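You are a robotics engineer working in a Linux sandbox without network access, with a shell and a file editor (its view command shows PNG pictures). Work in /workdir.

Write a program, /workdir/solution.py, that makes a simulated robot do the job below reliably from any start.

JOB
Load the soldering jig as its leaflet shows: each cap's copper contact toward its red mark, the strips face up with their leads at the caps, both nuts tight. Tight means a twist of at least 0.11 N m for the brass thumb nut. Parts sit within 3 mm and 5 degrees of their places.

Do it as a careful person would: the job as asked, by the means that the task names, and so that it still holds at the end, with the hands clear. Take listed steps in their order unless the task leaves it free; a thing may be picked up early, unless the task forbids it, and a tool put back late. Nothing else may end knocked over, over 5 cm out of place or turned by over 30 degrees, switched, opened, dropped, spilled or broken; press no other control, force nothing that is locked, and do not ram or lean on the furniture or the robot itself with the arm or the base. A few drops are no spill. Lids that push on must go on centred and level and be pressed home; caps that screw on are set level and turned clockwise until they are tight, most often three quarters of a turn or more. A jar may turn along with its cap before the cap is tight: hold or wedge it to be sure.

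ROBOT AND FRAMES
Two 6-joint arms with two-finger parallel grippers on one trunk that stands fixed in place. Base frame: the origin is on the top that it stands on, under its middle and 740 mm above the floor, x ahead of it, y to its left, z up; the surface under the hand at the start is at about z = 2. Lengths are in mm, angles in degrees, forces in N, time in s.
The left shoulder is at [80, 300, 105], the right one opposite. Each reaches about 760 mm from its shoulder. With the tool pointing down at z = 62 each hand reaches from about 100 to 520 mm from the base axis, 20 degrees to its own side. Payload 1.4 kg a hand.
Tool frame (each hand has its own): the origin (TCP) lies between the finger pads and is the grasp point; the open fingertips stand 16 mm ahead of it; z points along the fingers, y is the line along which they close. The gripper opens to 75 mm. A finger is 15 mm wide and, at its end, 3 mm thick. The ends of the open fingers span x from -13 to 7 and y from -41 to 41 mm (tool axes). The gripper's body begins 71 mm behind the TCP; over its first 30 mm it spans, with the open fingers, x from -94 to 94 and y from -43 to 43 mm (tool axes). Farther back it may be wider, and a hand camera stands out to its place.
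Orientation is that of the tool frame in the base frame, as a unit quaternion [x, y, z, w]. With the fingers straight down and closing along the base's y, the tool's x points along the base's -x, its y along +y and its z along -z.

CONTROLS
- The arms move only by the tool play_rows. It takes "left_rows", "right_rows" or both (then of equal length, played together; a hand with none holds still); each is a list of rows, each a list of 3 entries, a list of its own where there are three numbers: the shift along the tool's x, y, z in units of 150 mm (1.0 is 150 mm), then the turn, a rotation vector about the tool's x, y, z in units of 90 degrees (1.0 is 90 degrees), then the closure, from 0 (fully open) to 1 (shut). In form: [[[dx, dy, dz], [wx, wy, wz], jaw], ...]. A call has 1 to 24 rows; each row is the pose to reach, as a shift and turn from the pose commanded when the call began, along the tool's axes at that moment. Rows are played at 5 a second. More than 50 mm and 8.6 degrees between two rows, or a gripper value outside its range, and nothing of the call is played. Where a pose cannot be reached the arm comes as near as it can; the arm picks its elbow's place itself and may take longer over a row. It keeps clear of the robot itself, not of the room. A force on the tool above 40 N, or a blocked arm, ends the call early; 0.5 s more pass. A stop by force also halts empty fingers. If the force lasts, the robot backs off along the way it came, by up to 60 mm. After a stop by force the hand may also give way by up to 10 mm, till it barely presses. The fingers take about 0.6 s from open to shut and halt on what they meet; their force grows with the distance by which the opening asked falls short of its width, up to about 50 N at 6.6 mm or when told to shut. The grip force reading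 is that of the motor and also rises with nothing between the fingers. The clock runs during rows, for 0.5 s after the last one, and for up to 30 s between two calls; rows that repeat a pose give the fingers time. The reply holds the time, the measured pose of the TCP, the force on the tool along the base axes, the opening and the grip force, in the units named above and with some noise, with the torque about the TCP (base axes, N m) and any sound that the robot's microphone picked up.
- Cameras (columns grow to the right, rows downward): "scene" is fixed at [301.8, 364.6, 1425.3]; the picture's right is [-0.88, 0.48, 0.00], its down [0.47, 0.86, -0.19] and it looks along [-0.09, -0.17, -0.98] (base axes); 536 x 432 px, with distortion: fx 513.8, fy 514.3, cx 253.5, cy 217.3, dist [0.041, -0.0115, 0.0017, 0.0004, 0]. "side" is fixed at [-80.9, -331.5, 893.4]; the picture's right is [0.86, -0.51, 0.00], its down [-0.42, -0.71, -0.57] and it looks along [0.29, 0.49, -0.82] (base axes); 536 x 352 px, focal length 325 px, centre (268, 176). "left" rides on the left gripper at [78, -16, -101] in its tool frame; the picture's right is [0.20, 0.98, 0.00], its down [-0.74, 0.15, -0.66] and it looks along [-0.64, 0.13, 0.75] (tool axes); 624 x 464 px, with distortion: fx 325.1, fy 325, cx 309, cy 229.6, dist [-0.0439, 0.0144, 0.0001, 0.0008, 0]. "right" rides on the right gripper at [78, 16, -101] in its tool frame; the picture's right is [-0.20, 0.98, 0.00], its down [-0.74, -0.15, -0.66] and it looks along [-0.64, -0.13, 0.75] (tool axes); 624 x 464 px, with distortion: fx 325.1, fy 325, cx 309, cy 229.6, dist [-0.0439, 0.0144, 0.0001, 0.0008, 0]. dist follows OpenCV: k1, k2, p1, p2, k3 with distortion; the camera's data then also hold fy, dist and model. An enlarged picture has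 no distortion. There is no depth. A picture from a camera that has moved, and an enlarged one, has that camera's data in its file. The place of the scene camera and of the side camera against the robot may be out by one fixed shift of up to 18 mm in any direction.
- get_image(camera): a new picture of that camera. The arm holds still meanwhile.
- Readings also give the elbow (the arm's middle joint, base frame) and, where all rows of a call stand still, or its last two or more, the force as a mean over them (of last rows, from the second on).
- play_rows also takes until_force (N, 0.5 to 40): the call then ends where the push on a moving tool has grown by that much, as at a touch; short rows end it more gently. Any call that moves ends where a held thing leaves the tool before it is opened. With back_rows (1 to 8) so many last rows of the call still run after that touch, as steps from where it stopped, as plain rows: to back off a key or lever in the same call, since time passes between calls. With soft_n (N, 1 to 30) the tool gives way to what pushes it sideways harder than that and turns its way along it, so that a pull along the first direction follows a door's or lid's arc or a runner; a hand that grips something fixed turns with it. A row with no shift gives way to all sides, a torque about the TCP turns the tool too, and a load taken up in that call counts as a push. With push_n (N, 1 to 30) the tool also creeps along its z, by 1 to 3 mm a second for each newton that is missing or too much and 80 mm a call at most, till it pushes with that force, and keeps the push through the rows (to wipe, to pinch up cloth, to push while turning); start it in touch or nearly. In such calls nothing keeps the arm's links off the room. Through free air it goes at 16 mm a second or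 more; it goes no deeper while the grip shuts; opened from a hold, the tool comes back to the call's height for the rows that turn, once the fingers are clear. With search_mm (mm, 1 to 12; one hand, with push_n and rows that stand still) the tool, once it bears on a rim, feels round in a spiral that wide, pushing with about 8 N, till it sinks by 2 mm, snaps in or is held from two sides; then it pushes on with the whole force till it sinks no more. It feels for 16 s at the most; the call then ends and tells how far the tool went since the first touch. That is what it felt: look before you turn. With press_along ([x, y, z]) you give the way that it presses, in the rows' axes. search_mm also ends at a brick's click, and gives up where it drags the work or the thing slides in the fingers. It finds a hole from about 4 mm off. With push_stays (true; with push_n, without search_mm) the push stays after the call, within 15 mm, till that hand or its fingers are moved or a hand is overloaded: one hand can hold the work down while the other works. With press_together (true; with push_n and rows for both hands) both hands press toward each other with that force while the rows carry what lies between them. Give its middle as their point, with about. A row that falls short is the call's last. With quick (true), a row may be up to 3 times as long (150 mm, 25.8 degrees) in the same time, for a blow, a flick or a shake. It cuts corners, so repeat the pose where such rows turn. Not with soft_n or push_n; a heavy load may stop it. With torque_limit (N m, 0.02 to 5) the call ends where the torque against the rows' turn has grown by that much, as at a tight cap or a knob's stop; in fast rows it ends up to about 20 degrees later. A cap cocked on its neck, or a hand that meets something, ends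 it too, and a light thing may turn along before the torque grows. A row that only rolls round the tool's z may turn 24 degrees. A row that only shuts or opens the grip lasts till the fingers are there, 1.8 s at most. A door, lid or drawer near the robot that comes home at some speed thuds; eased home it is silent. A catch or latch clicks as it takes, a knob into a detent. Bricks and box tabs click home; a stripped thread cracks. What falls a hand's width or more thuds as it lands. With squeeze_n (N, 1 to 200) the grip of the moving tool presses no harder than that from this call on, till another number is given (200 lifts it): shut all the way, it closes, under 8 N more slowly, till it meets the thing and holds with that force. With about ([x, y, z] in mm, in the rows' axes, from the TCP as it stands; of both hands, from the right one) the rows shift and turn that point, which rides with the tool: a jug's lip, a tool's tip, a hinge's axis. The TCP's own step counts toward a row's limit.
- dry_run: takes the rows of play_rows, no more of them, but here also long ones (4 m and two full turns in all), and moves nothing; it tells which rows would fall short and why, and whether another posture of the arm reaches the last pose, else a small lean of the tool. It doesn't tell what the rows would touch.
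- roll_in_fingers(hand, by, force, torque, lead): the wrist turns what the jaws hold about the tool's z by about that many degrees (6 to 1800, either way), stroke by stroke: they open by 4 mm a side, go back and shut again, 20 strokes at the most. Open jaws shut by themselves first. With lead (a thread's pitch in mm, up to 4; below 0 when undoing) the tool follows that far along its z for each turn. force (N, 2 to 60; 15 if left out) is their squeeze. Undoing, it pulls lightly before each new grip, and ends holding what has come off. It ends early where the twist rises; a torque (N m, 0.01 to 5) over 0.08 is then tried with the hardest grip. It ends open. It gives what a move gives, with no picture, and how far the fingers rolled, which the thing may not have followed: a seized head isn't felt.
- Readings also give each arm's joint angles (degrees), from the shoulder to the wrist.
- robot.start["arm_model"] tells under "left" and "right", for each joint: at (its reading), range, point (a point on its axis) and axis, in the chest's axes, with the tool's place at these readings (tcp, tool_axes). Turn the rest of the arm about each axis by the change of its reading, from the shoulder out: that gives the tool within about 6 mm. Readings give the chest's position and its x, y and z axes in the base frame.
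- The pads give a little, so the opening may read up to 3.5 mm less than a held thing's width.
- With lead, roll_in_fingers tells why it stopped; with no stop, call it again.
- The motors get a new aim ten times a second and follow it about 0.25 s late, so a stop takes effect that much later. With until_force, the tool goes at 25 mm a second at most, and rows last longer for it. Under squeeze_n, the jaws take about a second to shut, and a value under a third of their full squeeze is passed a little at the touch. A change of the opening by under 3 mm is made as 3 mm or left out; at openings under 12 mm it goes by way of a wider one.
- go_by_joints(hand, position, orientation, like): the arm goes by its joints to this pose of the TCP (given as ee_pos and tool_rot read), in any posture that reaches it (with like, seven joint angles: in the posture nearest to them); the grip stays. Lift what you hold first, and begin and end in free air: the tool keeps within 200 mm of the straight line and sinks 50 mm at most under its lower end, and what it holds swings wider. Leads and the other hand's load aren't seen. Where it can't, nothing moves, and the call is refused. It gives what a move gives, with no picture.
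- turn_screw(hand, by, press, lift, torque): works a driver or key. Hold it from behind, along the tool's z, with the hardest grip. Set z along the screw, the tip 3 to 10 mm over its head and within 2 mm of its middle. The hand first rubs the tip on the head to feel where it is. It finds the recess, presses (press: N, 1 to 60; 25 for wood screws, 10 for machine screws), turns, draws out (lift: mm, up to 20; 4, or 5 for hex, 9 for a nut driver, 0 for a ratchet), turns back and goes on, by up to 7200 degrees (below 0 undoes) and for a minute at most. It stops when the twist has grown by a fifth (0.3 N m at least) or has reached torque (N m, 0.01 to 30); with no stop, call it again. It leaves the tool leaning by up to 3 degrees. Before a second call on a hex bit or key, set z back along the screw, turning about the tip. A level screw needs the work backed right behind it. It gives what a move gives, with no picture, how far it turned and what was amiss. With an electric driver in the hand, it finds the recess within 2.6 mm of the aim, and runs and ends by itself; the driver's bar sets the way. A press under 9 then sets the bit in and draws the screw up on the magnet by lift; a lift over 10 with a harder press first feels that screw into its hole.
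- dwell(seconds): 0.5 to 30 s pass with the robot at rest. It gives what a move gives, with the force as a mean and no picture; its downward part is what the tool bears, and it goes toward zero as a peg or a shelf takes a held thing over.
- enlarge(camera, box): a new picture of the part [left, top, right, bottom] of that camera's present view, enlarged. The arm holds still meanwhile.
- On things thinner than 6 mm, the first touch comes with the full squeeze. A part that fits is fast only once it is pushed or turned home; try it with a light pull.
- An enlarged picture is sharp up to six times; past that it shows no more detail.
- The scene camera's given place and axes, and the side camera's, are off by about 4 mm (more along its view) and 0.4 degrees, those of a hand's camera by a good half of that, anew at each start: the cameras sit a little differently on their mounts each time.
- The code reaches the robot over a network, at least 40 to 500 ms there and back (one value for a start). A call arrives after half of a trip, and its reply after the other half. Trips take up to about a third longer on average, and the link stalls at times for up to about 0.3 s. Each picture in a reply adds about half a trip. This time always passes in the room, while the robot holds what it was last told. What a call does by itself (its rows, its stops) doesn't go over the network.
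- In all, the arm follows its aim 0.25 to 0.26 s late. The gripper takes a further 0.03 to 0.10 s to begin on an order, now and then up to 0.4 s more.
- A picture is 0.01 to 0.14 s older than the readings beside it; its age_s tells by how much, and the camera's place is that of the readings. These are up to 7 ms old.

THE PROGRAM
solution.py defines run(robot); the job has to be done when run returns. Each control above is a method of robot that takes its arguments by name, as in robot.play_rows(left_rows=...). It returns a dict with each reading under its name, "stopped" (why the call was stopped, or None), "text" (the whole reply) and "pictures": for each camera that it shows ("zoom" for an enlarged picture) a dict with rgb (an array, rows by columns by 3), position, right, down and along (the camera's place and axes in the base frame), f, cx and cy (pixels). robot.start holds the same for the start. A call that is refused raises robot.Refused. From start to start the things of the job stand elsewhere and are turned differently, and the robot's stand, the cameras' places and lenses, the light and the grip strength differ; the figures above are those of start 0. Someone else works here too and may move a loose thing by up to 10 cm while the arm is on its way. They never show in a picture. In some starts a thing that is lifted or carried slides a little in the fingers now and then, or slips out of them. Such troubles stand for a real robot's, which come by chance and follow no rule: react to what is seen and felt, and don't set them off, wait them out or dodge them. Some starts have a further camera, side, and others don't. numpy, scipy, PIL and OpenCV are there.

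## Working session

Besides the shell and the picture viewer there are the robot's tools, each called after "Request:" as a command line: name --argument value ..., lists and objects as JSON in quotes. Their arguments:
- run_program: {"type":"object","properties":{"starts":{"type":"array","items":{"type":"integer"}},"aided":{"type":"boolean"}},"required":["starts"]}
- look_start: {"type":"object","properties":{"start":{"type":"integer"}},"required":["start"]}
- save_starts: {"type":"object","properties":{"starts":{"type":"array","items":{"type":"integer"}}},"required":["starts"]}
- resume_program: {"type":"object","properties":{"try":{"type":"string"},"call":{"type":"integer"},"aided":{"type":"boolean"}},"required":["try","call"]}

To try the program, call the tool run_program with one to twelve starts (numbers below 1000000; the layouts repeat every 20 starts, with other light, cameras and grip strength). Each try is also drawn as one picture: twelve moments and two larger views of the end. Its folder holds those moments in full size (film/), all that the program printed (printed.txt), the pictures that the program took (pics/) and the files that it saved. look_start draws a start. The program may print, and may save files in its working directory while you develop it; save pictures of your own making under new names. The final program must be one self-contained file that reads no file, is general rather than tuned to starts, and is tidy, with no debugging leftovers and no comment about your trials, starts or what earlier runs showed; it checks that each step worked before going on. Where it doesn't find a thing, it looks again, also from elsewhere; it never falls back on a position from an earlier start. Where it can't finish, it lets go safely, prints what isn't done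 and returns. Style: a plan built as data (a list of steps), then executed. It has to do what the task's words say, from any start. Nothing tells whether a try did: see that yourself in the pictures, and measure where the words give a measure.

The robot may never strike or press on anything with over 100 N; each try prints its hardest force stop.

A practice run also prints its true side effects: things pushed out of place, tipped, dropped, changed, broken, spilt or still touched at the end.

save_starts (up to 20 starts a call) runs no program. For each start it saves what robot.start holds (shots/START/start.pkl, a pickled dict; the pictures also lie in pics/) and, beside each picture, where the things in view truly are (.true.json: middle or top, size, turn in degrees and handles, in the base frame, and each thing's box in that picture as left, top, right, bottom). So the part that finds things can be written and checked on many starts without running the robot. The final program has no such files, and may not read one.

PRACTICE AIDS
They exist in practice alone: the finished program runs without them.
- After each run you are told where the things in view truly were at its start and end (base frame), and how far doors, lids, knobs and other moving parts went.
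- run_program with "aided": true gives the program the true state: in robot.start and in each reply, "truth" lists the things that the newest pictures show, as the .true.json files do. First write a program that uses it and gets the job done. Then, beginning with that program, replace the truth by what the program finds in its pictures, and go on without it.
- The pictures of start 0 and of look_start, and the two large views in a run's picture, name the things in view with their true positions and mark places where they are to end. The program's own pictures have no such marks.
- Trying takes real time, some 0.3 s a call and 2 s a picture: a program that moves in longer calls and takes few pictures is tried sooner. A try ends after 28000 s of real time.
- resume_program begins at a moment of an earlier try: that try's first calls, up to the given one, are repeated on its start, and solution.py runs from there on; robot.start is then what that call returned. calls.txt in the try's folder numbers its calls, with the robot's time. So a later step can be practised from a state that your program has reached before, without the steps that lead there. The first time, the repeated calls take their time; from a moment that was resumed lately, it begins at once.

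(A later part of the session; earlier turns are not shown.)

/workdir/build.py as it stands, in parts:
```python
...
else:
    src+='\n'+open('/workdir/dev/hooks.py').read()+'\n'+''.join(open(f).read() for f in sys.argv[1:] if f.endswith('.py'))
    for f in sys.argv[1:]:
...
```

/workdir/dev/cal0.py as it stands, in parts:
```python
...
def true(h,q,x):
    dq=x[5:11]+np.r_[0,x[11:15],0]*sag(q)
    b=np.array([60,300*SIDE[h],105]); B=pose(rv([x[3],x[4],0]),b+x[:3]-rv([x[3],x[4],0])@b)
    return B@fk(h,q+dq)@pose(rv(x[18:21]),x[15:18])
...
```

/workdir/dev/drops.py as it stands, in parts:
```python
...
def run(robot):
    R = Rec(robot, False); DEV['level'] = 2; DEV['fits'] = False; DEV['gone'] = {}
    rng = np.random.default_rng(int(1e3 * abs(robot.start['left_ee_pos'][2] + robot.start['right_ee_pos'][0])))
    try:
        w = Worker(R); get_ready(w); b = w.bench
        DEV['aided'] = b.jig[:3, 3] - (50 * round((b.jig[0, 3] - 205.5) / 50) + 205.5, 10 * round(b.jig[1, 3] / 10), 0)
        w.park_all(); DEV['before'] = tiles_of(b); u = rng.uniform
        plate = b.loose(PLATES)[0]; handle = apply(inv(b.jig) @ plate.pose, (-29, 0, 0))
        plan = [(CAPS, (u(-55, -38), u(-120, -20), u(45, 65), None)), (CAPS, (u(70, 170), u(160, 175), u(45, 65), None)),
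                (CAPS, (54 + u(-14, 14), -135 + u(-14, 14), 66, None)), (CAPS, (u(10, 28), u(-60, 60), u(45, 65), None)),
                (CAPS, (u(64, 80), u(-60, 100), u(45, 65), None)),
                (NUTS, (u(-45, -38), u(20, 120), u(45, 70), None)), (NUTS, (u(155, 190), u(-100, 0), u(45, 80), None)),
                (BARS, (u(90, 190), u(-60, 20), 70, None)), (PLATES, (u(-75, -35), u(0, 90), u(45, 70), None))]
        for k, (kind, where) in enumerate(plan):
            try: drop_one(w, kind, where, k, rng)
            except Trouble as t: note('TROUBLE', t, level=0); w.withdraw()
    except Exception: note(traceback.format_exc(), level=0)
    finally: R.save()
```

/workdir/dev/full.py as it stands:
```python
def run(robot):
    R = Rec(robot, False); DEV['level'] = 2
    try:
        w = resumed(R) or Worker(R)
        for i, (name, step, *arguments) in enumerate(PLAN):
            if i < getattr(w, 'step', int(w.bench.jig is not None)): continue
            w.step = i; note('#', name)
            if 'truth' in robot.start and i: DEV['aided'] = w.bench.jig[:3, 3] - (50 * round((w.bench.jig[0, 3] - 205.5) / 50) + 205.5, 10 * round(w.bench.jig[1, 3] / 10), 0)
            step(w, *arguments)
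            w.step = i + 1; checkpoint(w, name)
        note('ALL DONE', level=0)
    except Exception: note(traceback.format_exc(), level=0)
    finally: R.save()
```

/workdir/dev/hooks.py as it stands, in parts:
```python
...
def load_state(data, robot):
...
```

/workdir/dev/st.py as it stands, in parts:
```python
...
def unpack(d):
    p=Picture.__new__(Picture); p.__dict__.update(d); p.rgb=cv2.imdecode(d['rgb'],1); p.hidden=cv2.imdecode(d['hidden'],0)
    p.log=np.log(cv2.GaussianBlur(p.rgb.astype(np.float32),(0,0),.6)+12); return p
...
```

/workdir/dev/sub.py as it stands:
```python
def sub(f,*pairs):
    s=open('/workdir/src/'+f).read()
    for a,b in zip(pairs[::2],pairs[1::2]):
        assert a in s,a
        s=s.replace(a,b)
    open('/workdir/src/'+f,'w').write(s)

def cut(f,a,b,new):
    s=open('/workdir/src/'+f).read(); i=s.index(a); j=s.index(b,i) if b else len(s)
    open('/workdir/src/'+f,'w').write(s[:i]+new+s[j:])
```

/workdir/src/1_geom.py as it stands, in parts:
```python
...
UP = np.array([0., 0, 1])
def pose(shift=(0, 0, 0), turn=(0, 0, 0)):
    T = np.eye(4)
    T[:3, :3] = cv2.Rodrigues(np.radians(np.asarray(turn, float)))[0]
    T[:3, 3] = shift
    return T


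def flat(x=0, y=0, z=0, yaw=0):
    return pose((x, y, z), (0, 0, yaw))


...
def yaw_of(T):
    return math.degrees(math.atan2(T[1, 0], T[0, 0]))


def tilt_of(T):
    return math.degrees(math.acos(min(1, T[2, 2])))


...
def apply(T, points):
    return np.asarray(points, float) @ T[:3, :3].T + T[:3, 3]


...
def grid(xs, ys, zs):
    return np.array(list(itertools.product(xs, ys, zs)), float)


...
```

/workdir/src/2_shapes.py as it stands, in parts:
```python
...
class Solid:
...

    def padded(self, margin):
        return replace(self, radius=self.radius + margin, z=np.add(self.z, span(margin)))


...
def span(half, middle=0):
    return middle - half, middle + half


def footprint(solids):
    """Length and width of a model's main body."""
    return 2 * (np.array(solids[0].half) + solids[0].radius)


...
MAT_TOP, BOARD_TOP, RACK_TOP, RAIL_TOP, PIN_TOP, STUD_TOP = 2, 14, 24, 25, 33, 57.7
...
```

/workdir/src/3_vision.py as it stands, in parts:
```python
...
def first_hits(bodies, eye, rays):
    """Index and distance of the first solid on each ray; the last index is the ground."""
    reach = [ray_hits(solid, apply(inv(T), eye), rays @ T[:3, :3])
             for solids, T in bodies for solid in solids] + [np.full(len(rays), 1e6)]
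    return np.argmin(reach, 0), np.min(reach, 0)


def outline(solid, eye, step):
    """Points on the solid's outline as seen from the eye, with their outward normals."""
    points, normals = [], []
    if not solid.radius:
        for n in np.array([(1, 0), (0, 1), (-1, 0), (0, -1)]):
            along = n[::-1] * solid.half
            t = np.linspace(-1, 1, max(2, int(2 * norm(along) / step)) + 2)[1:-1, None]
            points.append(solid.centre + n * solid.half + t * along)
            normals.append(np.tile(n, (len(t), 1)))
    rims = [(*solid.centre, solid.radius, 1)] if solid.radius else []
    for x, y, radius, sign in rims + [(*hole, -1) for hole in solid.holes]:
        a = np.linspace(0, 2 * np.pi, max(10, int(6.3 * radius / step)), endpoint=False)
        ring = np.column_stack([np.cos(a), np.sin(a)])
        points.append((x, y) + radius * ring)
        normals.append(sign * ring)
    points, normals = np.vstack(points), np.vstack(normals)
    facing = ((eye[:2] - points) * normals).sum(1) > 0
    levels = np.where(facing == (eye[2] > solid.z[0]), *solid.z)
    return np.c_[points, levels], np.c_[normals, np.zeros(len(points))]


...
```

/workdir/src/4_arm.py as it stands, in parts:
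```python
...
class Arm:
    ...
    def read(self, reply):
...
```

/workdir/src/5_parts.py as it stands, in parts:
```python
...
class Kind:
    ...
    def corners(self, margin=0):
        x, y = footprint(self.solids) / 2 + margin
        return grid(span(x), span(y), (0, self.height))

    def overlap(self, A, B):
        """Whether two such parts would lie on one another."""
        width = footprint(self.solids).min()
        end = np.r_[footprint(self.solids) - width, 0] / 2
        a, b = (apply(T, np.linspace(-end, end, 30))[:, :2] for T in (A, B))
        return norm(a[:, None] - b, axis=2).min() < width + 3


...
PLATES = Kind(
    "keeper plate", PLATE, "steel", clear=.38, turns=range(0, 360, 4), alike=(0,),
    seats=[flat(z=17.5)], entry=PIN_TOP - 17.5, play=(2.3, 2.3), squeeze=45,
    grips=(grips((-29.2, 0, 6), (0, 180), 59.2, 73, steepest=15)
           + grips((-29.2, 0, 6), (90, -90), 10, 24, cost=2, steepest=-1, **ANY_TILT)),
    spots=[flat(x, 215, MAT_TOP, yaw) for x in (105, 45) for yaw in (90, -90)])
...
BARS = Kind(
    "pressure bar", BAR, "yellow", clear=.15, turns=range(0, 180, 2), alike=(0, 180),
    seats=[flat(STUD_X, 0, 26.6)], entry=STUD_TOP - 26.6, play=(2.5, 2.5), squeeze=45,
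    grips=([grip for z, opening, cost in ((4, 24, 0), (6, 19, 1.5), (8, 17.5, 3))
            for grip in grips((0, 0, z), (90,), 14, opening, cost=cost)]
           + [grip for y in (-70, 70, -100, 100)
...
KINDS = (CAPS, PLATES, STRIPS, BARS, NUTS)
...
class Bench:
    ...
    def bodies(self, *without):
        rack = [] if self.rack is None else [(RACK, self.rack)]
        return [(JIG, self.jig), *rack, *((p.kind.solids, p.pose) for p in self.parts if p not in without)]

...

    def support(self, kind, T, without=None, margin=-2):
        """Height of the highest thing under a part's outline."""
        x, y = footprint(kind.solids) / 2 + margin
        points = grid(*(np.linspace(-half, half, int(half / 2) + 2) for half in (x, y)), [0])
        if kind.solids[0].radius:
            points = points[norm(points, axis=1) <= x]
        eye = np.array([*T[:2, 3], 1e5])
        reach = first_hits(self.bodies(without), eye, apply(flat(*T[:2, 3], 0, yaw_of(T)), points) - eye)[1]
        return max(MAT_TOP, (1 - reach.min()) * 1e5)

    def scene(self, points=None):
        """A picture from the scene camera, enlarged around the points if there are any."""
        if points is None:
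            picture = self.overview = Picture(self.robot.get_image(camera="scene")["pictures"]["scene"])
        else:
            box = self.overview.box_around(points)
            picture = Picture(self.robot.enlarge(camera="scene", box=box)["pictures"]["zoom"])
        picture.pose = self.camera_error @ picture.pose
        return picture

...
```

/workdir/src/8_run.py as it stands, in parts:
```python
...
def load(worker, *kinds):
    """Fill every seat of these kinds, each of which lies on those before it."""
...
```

View /tmp/a.png

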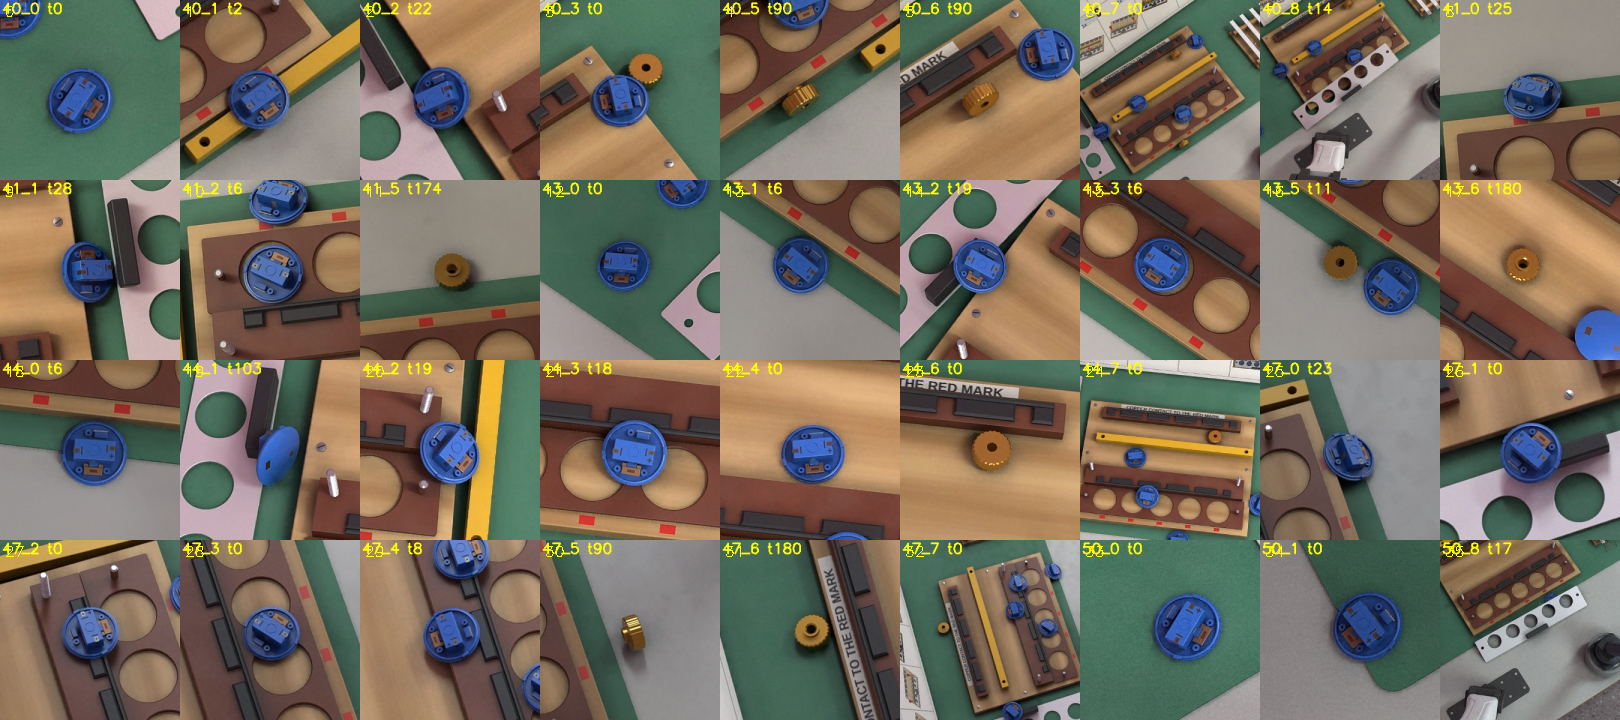

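```bash
cd /workdir && cat > /tmp/w/e4.py <<'EOF'
import sys; sys.path.insert(0,'/workdir/dev')
from sub import *
sub('2_shapes.py','''    def padded(self, margin):''','''    def upturned(self, height):
        """The solid after half a turn about y that keeps a model of this height in its place."""
        return replace(self, centre=np.multiply(self.centre, (-1, 1)), z=height - np.flip(self.z),
                       holes=[(-x, y, radius) for x, y, radius in self.holes])

    def padded(self, margin):''')
sub('3_vision.py','''def outline(solid, eye, step):''','''def levels(bodies, points, side=1):
    """Heights at which the upright lines through the points meet bodies, from above or below."""
    eye = np.array([*points[:, :2].mean(0), side * 1e5])
    return (1 - first_hits(bodies, eye, points * (1, 1, 0) - eye)[1]) * eye[2]


def outline(solid, eye, step):''')
sub('5_parts.py','''    def overlap(self, A, B):''','''    def lies_level(self, T):
        return np.ptp(apply(T, self.corners()[::2])[:, 2]) < 2.5

    @functools.cached_property
    def underside(self):
        """Points all over what the part shows from below."""
        points = grid(*(np.linspace(*span(size / 2 - .5), int(size / 2)) for size in footprint(self.solids)), [0])
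        points[:, :2] += self.solids[0].centre
        points[:, 2] = levels([(self.solids, np.eye(4))], points, -1)
        return points[points[:, 2] < self.height]

    def overlap(self, A, B):''')
cut('5_parts.py','    def support(self, kind, T, without=None, margin=-2):','    def scene(','''    def heights(self, points, without=None):
        return np.maximum(MAT_TOP, levels(self.bodies(without), points))

    def is_free(self, kind, T, without=None):
        """Whether nothing stands higher than a resting spot where the part would cover it."""
        x, y = footprint(kind.solids) / 2 + 4
        points = grid(*(np.linspace(-half, half, int(half / 2) + 2) for half in (x, y)), [0])
        if kind.solids[0].radius:
            points = points[norm(points, axis=1) <= x]
        return self.heights(apply(T, points), without).max() < T[2, 3] + .5

    def settled(self, kind, T):
        """The pose in which a part lies lowest on what is under it, with its middle where T has it."""
        middle, half = kind.underside.mean(0), (footprint(kind.solids) / 2 + 20).astype(int)
        frame = flat(*apply(T, middle)[:2], 0, yaw_of(T))
        ground = self.heights(apply(frame, grid(*(range(-n, n) for n in half), [0]))).reshape(2 * half)
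        tilt, steps = np.zeros(3), grid(range(-5, 6), range(-5, 6), [0]) * (*np.minimum(8, 450 / half[::-1]), 0)
        for scale in (1, 1 / 4, 1 / 16):
            tilts = tilt + scale * steps
            x, y, z = (Rotation.from_rotvec(tilts, True).as_matrix() @ (kind.underside - middle).T).swapaxes(0, 1)
            heights = (ground[(x + half[0] + .5).astype(int), (y + half[1] + .5).astype(int)] - z).max(1)
            tilt, height = tilts[heights.argmin()], heights.min()
        return frame @ pose(height * UP, tilt) @ pose(-middle)

''')
EOF
python3 /tmp/w/e4.py
cat > /tmp/w/t1.py <<'EOF'
exec(open('dev/st.py').read())
class R: pass
def load_drop(f):
    d=pickle.load(open(f,'rb')); r=R(); w=load_state(d['state'],r); return d,w.bench
def tilt_truth(T,kind,t,off):
    c=apply(T,(*kind.solids[0].centre,kind.height/2))-off
    return (c-t['centre']).round(1), round(tilt_of(T)), t['tilt']
if __name__=='__main__':
  ims=[]
  for f in sorted(glob.glob('runs/037*/drop_*.pkl')):
    d,b=load_drop(f); kind=next(k for k in KINDS if k.name==d['kind']); t=d['truth']; p=unpack(d['close'])
    c=np.array(t['centre'])+d['off']
    b.parts=[q for q in b.parts if not (q.kind is kind and norm(q.pose[:2,3]-c[:2])<10)]
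    T=flat(*c[:2],0,t['yaw']+(90 if kind in(PLATES,BARS) else 0))@flat(*-np.array(kind.solids[0].centre))
    t0=time.time(); S=b.settled(kind,T)
    print(f[14:16]+'_'+f[-5],kind.name,*tilt_truth(S,kind,t,d['off']),round(time.time()-t0,2))
EOF
OPENBLAS_NUM_THREADS=1 python3 /tmp/w/t1.py
```

```text
40_0 cap [0.  0.  0.2] 0 0 0.04
40_1 cap [ 0.   0.  -1.3] 0 2 0.03
40_2 cap [0.  0.  2.2] 0 22 0.03
40_3 cap [-0.1  0.2  0.8] 2 0 0.03
40_5 nut [-3.5  0.1 -1. ] 32 90 0.02
40_6 nut [ 0.   0.  -6.5] 0 90 0.02
40_7 pressure bar [0. 0. 0.] 0 0 0.09
40_8 keeper plate [-0.6  1.5  3.8] 9 14 0.17
41_0 cap [-2.  -0.  -0.4] 19 25 0.03
41_1 cap [ 0.   2.6 -0.7] 25 28 0.03
41_2 cap [-0.3 -0.4 -0.2] 5 6 0.03
41_5 nut [0.  0.  0.5] 0 174 0.02
43_0 cap [-0.1 -0.1 12.2] 1 0 0.03
43_1 cap [0.  0.  0.2] 0 6 0.03
43_2 cap [ 0.   1.8 -5.9] 17 19 0.03
43_3 cap [ 0.   0.  -0.4] 0 6 0.03
43_5 nut [0.  0.  1.5] 0 11 0.03
43_6 nut [ 0.   0.  -0.5] 0 180 0.02
44_0 cap [0.  0.  0.2] 0 6 0.03
44_1 cap [-2.4 -2.9 -2.4] 38 103 0.03
44_2 cap [-0.  -4.3 -6.2] 44 19 0.03
44_3 cap [-1.7  0.2 -2. ] 16 18 0.03
44_4 cap [0.  0.  0.2] 0 0 0.03
44_6 nut [ 0.   0.  -0.5] 0 0 0.02
44_7 pressure bar [0. 0. 0.] 0 0 0.07
47_0 cap [-1.9 -0.1  0.2] 18 23 0.03
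47_1 cap [-0.  -5.3 -3.7] 59 0 0.03
47_2 cap [ 0.4  0.  -1.3] 4 0 0.03
47_3 cap [ 0.   0.  -0.4] 0 0 0.03
47_4 cap [ 0.5  0.  -0.4] 5 8 0.03
47_5 nut [ 0.   0.  -4.5] 0 90 0.03
47_6 nut [ 0.   0.  -0.5] 0 180 0.02
47_7 pressure bar [0. 0. 0.] 0 0 0.07
50_0 cap [0.  0.  0.2] 0 0 0.03
50_1 cap [0.  0.  0.2] 0 0 0.03
50_8 keeper plate [ 0.   0.  -5.2] 0 17 0.13
```

```bash
cd /workdir && cat > /tmp/w/e5.py <<'EOF'
import sys; sys.path.insert(0,'/workdir/dev')
from sub import *
cut('5_parts.py','    def settled(self, kind, T):','    def scene(','''    def settled(self, kind, T):
        """The pose into which a part tips when it is laid level on what is under its place in T."""
        middle, half = kind.underside.mean(0), (footprint(kind.solids) / 2 + 20).astype(int)
        frame = flat(*apply(T, middle)[:2], 0, yaw_of(T))
        ground = self.heights(apply(frame, grid(*(range(-n, n) for n in half), [0]))).reshape(2 * half)
        tilt, steps = np.zeros(3), grid(range(-3, 4), range(-3, 4), [0]) * (*50 / half[::-1], 0)
        for scale in (*[1] * 11, .3, .1):
            tilts = tilt + scale * steps
            points = (kind.underside - middle) @ Rotation.from_rotvec(-tilts, degrees=True).as_matrix()
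            x, y = (points[..., :2] + half + .5).astype(int).transpose(2, 0, 1)
            heights = (ground[x, y] - points[..., 2]).max(1)
            tilt, height = tilts[heights.argmin()], heights.min()
        return frame @ pose(height * UP, tilt) @ pose(-middle)

''')
sub('../dev/full.py',"10 * round(w.bench.jig[1, 3] / 10), 0)","min((-10, 90, 140, 190), key=lambda y: abs(y - w.bench.jig[1, 3])), 0)")
sub('../dev/drops.py',"10 * round(b.jig[1, 3] / 10), 0)","min((-10, 90, 140, 190), key=lambda y: abs(y - b.jig[1, 3])), 0)")
EOF
python3 /tmp/w/e5.py; grep -h "scrap tray middle" runs/03[26]*/printed.txt | head -2; sed -i 's/    d=pickle.load(open(f,.rb.)); r=R(); w=load_state(d\[.state.\],r); return d,w.bench/    d=pickle.load(open(f,"rb")); r=R(); w=load_state(d["state"],r); b=w.bench; d["off"][1]=b.jig[1,3]-min((-10,90,140,190),key=lambda y:abs(y-b.jig[1,3])); return d,b/' /tmp/w/t1.py;  OPENBLAS_NUM_THREADS=1 python3 /tmp/w/t1.py; python3 - <<'EOF'
import glob,json
S=set()
for f in glob.glob('/workdir/shots/*/pics/*scene.true.json'):
    t=json.load(open(f)); t=t['things'] if isinstance(t,dict) else t
    s=[x['centre'] for x in t if 'strip' in x['name']]
    if s: S.add(round(max(c[1] for c in s)+254))
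print(S)
EOF
```

```text
40_0 cap [0.  0.  0.2] 0 0 0.04
40_1 cap [ 0.   0.  -1.3] 0 2 0.04
40_2 cap [-0.1  2.1 -0.9] 20 22 0.03
40_3 cap [0.  0.  0.2] 0 0 0.03
40_5 nut [-3.4  0.1 -1. ] 32 90 0.02
40_6 nut [ 0.   0.  -6.5] 0 90 0.02
40_7 pressure bar [0. 0. 0.] 0 0 0.11
40_8 keeper plate [-0.8  1.6  2.4] 9 14 0.19
41_0 cap [-2.   0.  -0.4] 19 25 0.03
41_1 cap [-0.1  2.1 -0.1] 20 28 0.03
41_2 cap [-0.3 -0.4 -0.2] 5 6 0.03
41_5 nut [0.  0.  0.5] 0 174 0.02
43_0 cap [0.  0.  0.2] 0 0 0.02
43_1 cap [0.  0.  0.2] 0 6 0.03
43_2 cap [-0.3 -2.  -0.5] 19 19 0.03
43_3 cap [ 0.  -0.5 -1.2] 5 6 0.03
43_5 nut [0.  0.  1.5] 0 11 0.02
43_6 nut [ 0.   0.  -0.5] 0 180 0.02
44_0 cap [0.  0.  0.2] 0 6 0.03
44_1 cap [-1.  -3.9 -2.1] 40 103 0.03
44_2 cap [-0.6 -1.7 -1. ] 17 19 0.03
44_3 cap [-1.7  0.2 -2. ] 16 18 0.03
44_4 cap [0.  0.  0.2] 0 0 0.03
44_6 nut [ 0.   0.  -0.5] 0 0 0.02
44_7 pressure bar [0. 0. 0.] 0 0 0.07
47_0 cap [-1.9 -0.1  0.2] 18 23 0.03
47_1 cap [-0.  -4.3 -2.3] 44 0 0.03
47_2 cap [ 0.4  0.  -1.3] 4 0 0.03
47_3 cap [ 0.   0.  -0.4] 0 0 0.03
47_4 cap [ 0.5  0.  -0.4] 5 8 0.03
47_5 nut [ 0.   0.  -4.5] 0 90 0.02
47_6 nut [ 0.   0.  -0.5] 0 180 0.02
47_7 pressure bar [0. 0. 0.] 0 0 0.07
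50_0 cap [0.  0.  0.2] 0 0 0.03
50_1 cap [0.  0.  0.2] 0 0 0.03
50_8 keeper plate [ 0.   0.  -5.2] 0 17 0.15
{40, 140, -10, 90, 190}
```

```bash
cd /workdir && ls && wc -l src/* && ls runs | tail -20 && cat src/1_geom.py src/2_shapes.py
```

```text
build.py
dev
pics
runs
shots
solution.py
src
src_old1
src_old2
src_old3
src_old4
src_old5
start0
   85 src/1_geom.py
  129 src/2_shapes.py
  347 src/3_vision.py
  318 src/4_arm.py
  377 src/5_parts.py
  251 src/6_plan.py
  381 src/7_skills.py
  160 src/8_run.py
 2048 total
034_start29
035_start29
036_start40
036_start41
036_start42
036_start43
036_start44
036_start45
036_start46
036_start47
036_start48
036_start49
036_start50
036_start57
037_start40
037_start41
037_start43
037_start44
037_start47
037_start50
"""Load the soldering jig: caps, keeper plate, strips, pressure bar and nuts.

The scene camera gives the layout. Each arm calibrates itself on the jig with its own
camera, and every part is measured again before it is taken, while it is held and after
it is let go. Lengths are in mm, angles in degrees, poses are 4 x 4 matrices.
"""
import contextlib
import functools
import itertools
import math
from dataclasses import dataclass, replace

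import cv2
import numpy as np
from numpy.linalg import inv, norm
from scipy.optimize import least_squares
from scipy.spatial.transform import Rotation


class Trouble(Exception):
    """A step did not go as planned."""


class NoWay(Trouble):
    """A move was not begun, since nothing leads there safely."""


class Stopped(Trouble):
    """The robot ended a move early."""


# ---------------------------------------------------------------------------- geometry

UP = np.array([0., 0, 1])


def pose(shift=(0, 0, 0), turn=(0, 0, 0)):
    T = np.eye(4)
    T[:3, :3] = cv2.Rodrigues(np.radians(np.asarray(turn, float)))[0]
    T[:3, 3] = shift
    return T


def flat(x=0, y=0, z=0, yaw=0):
    return pose((x, y, z), (0, 0, yaw))


def raised(T, height):
    return flat(z=height) @ T


def turn_of(T):
    return np.degrees(Rotation.from_matrix(T[:3, :3]).as_rotvec())


def yaw_of(T):
    return math.degrees(math.atan2(T[1, 0], T[0, 0]))


def tilt_of(T):
    return math.degrees(math.acos(min(1, T[2, 2])))


def levelled(T):
    return flat(*T[:3, 3], yaw_of(T))


def apply(T, points):
    return np.asarray(points, float) @ T[:3, :3].T + T[:3, 3]


def unit(v):
    return v / (norm(v, axis=-1, keepdims=True) + 1e-9)


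def grid(xs, ys, zs):
    return np.array(list(itertools.product(xs, ys, zs)), float)


def hand_pose(tip, yaw=0, pitch=0, lean=0):
    """Fingers down, camera toward -x before the yaw; a positive pitch lowers the camera."""
    return (flat(*tip, yaw) @ pose(turn=(0, -pitch, 0)) @ pose(turn=(lean, 0, 0))
            @ np.diag([-1., 1, -1, 1]))


# ------------------------------------------------------------------------------ shapes

COLOURS = dict(
    mat=(58, 85, 65), table=(135, 120, 115), wood=(144, 102, 61), rail=(80, 45, 34),
    red=(155, 35, 29), black=(39, 35, 34), steel=(160, 135, 132), blue=(36, 68, 135),
    copper=(115, 62, 48), navy=(22, 44, 92), white=(195, 180, 178), led=(190, 170, 80),
    yellow=(180, 125, 32), brass=(170, 105, 42), knurl=(55, 62, 18), hole=(35, 28, 12),
    paper=(190, 180, 170), dim_brass=(95, 58, 20))
LOG_COLOURS = {name: np.log(np.array(rgb) + 12.) for name, rgb in COLOURS.items()}
# Things lie on the mat or on the table, and brass mirrors either the light or the gripper.
LOOKS = (dict(LOG_COLOURS, ground=LOG_COLOURS["mat"]),
         dict(LOG_COLOURS, ground=LOG_COLOURS["table"], brass=LOG_COLOURS["dim_brass"]))


@dataclass
class Solid:
    """An upright box (half sizes) or cylinder (radius), perhaps with round holes."""
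    colour: str
    centre: tuple
    half: tuple
    radius: float
    z: tuple
    holes: tuple = ()
    sharp: bool = True      # whether its outline is good for measuring

    def shifted(self, shift):
        return replace(self, centre=self.centre + shift[:2], z=self.z + shift[2])

    def upturned(self, height):
        """The solid after half a turn about y that keeps a model of this height in its place."""
        return replace(self, centre=np.multiply(self.centre, (-1, 1)), z=height - np.flip(self.z),
                       holes=[(-x, y, radius) for x, y, radius in self.holes])

    def padded(self, margin):
        return replace(self, radius=self.radius + margin, z=np.add(self.z, span(margin)))


def box(colour, x, y, z, **more):
    return Solid(colour, (sum(x) / 2, sum(y) / 2), (abs(x[1] - x[0]) / 2, abs(y[1] - y[0]) / 2),
                 0, z, **more)


def disc(colour, x, y, radius, z, **more):
    return Solid(colour, (x, y), (0, 0), radius, z, **more)


def span(half, middle=0):
    return middle - half, middle + half


def footprint(solids):
    """Length and width of a model's main body."""
    return 2 * (np.array(solids[0].half) + solids[0].radius)


# The jig's origin is on the table under its middle pocket; the red marks are toward -x.
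LANE_PITCH = 52
LANES = [LANE_PITCH * i for i in (2, 1, 0, -1, -2)]
MAT_TOP, BOARD_TOP, RACK_TOP, RAIL_TOP, PIN_TOP, STUD_TOP = 2, 14, 24, 25, 33, 57.7
BAR_TOP, THREAD_TOP, THREAD_LEAD = 40.6, 46.2, 1.
PIN_Y, STUD_X, STUD_Y = 138, 54, 135
TEETH = np.reshape([124.1, *(y + s * 5.5 for y in LANES for s in (1, -1)), -124.1], (-1, 2))
JIG = [
    box("wood", (-39.8, 201.5), span(159.8), (MAT_TOP, BOARD_TOP)),
    box("rail", (-29.2, 25), span(150), (BOARD_TOP, 16.4), holes=[(0, y, 21.35) for y in LANES]),
    box("rail", (25, 63.8), span(146), (BOARD_TOP, RAIL_TOP)),
    box("rail", (164.2, 185.8), span(132), (BOARD_TOP, RAIL_TOP)),
    box("black", (28.4, 29.6), span(124.1), (RAIL_TOP, 27.7)),
    box("black", (180.4, 183.9), span(124.1), (RAIL_TOP, 27.7)),
    box("paper", (189, 199), span(100), (BOARD_TOP, 14.1), sharp=False),
    *(box("black", x, y, (RAIL_TOP, 27)) for x in ((29.6, 40), (168, 180.4)) for y in TEETH),
    *(box("red", (-37.1, -31.1), span(5, y), (BOARD_TOP, 14.1)) for y in LANES),
    *(disc("steel", 0, s * PIN_Y, 2.5, (16.4, PIN_TOP), sharp=False) for s in (1, -1)),
    *(disc("steel", STUD_X, s * STUD_Y, 3, (RAIL_TOP, STUD_TOP), sharp=False) for s in (1, -1))]

# Each part has its origin in its underside and, in its seat, the axes of the jig.
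CAP = [
    disc("blue", 0, 0, 20.9, (0, 1.7)),
    disc("blue", 0, 0, 19.9, (1.7, 3.5)),
    box("navy", span(6.3), span(13), (1.7, 12.25), sharp=False),
    box("blue", span(6.3), span(13), (12.25, 12.3)),
    disc("navy", 0, 0, 17.8, (3.5, 3.55), sharp=False),
    box("copper", (-14.5, -9.6), span(6.1), (3.9, 4.2)),
    box("steel", (13.8, 14.5), (-8.2, .7), (4, 4.3)),
    *(box("copper", (s * .1, s * 3), (-s * 9.35, -s * 13.3), (12.3, 12.35)) for s in (1, -1))]
PLATE = [
    box("steel", (-36, 22), span(148), (0, 1.5),
        holes=[(0, y, 17.35) for y in LANES] + [(0, s * PIN_Y, 3.55) for s in (1, -1)]),
    box("black", (-34.2, -24.2), span(29.6), (1.5, 21.5))]
STRIP = [
    box("white", span(75), span(5.32), (1.55, 1.6)),
    *(disc("led", x, 0, 1.3, (2.2, 2.3)) for x in (-30, -8, 14, 36, 58)),
    box("red", (-100, -76), (-8, -5), (3, 4), sharp=False),
    box("black", (-100, -76), (5, 8), (3, 4), sharp=False)]
BAR = [
    box("yellow", span(7), span(147), (0, 14)),
    *(disc("hole", 0, s * STUD_Y, 3.6, (14, 14.05)) for s in (1, -1))]
BAR_HOLES = [replace(BAR[0], sharp=False), *BAR[1:]]
NUT = [
    disc("knurl", 0, 0, 12.7, (0, 12.9), sharp=False),
    disc("brass", 0, 0, 12.6, (12.9, 13)),
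    disc("hole", 0, 0, 3.2, (13, 13.05))]
HELD_NUT = [disc("hole", 0, 0, 12.8, (4, 12.6))]      # its top mirrors the gripper
UPTURNED_NUT = [*(s.shifted(-4 * UP) for s in NUT[:2]), NUT[2]]
# On its rim a nut has its collar toward x. The wheel is its true shape, the boxes a rough one.
NUT_ON_RIM = [box("knurl", span(4.5), span(12.7), (0, 22)), box("brass", span(4.5), span(11), (22, 26))]
WHEEL = [disc("brass", 0, 0, 12.6, span(4.4)),
         *(disc("knurl", 0, 0, 12.7, span(.05, z)) for z in span(4.45))]
WHEEL_ON_RIM = pose(12.7 * UP, (0, 90, 0))
RACK = [
    box("wood", (-64, 57), span(80), (MAT_TOP, 8)),
    *(box("wood", span(4, x), span(76), (8, RACK_TOP)) for x in (-51, 45))]

# The leaflet stands like a tent; its origin is the middle of its front foot.
LEAFLET_WIDTH, LEAFLET_DEPTH, LEAFLET_HEIGHT, LEAFLET_RIDGE = 420, 193, 265, 135
LEAFLET, LEAFLET_CORE = (
    [box("paper", (LEAFLET_RIDGE * i / 12 - margin, LEAFLET_DEPTH + margin),
         span(LEAFLET_WIDTH / 2 + margin + 2), (0, LEAFLET_HEIGHT * (i + 1) / 12 + margin - 3))
     for i in range(12)] for margin in (8, -15))
# Keep-out zones: the robot's own post and feet, and all that stands beyond the jig's mat.
ROBOT = [disc("black", 0, 0, 50, (0, 900)), *(disc("black", 60, s * 300, 55, (0, 170)) for s in (1, -1))]
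NEIGHBOURS = [
    box("black", (195, 500), (483, 900), (0, 102)),
    box("black", (-15, 500), (-500, -900), (0, 40)),
    box("black", (10, 500), (-680, -900), (0, 170)),
    box("black", (240, 500), (-490, -900), (0, 275)),
    box("black", (470, 600), span(900), (0, 900))]
```

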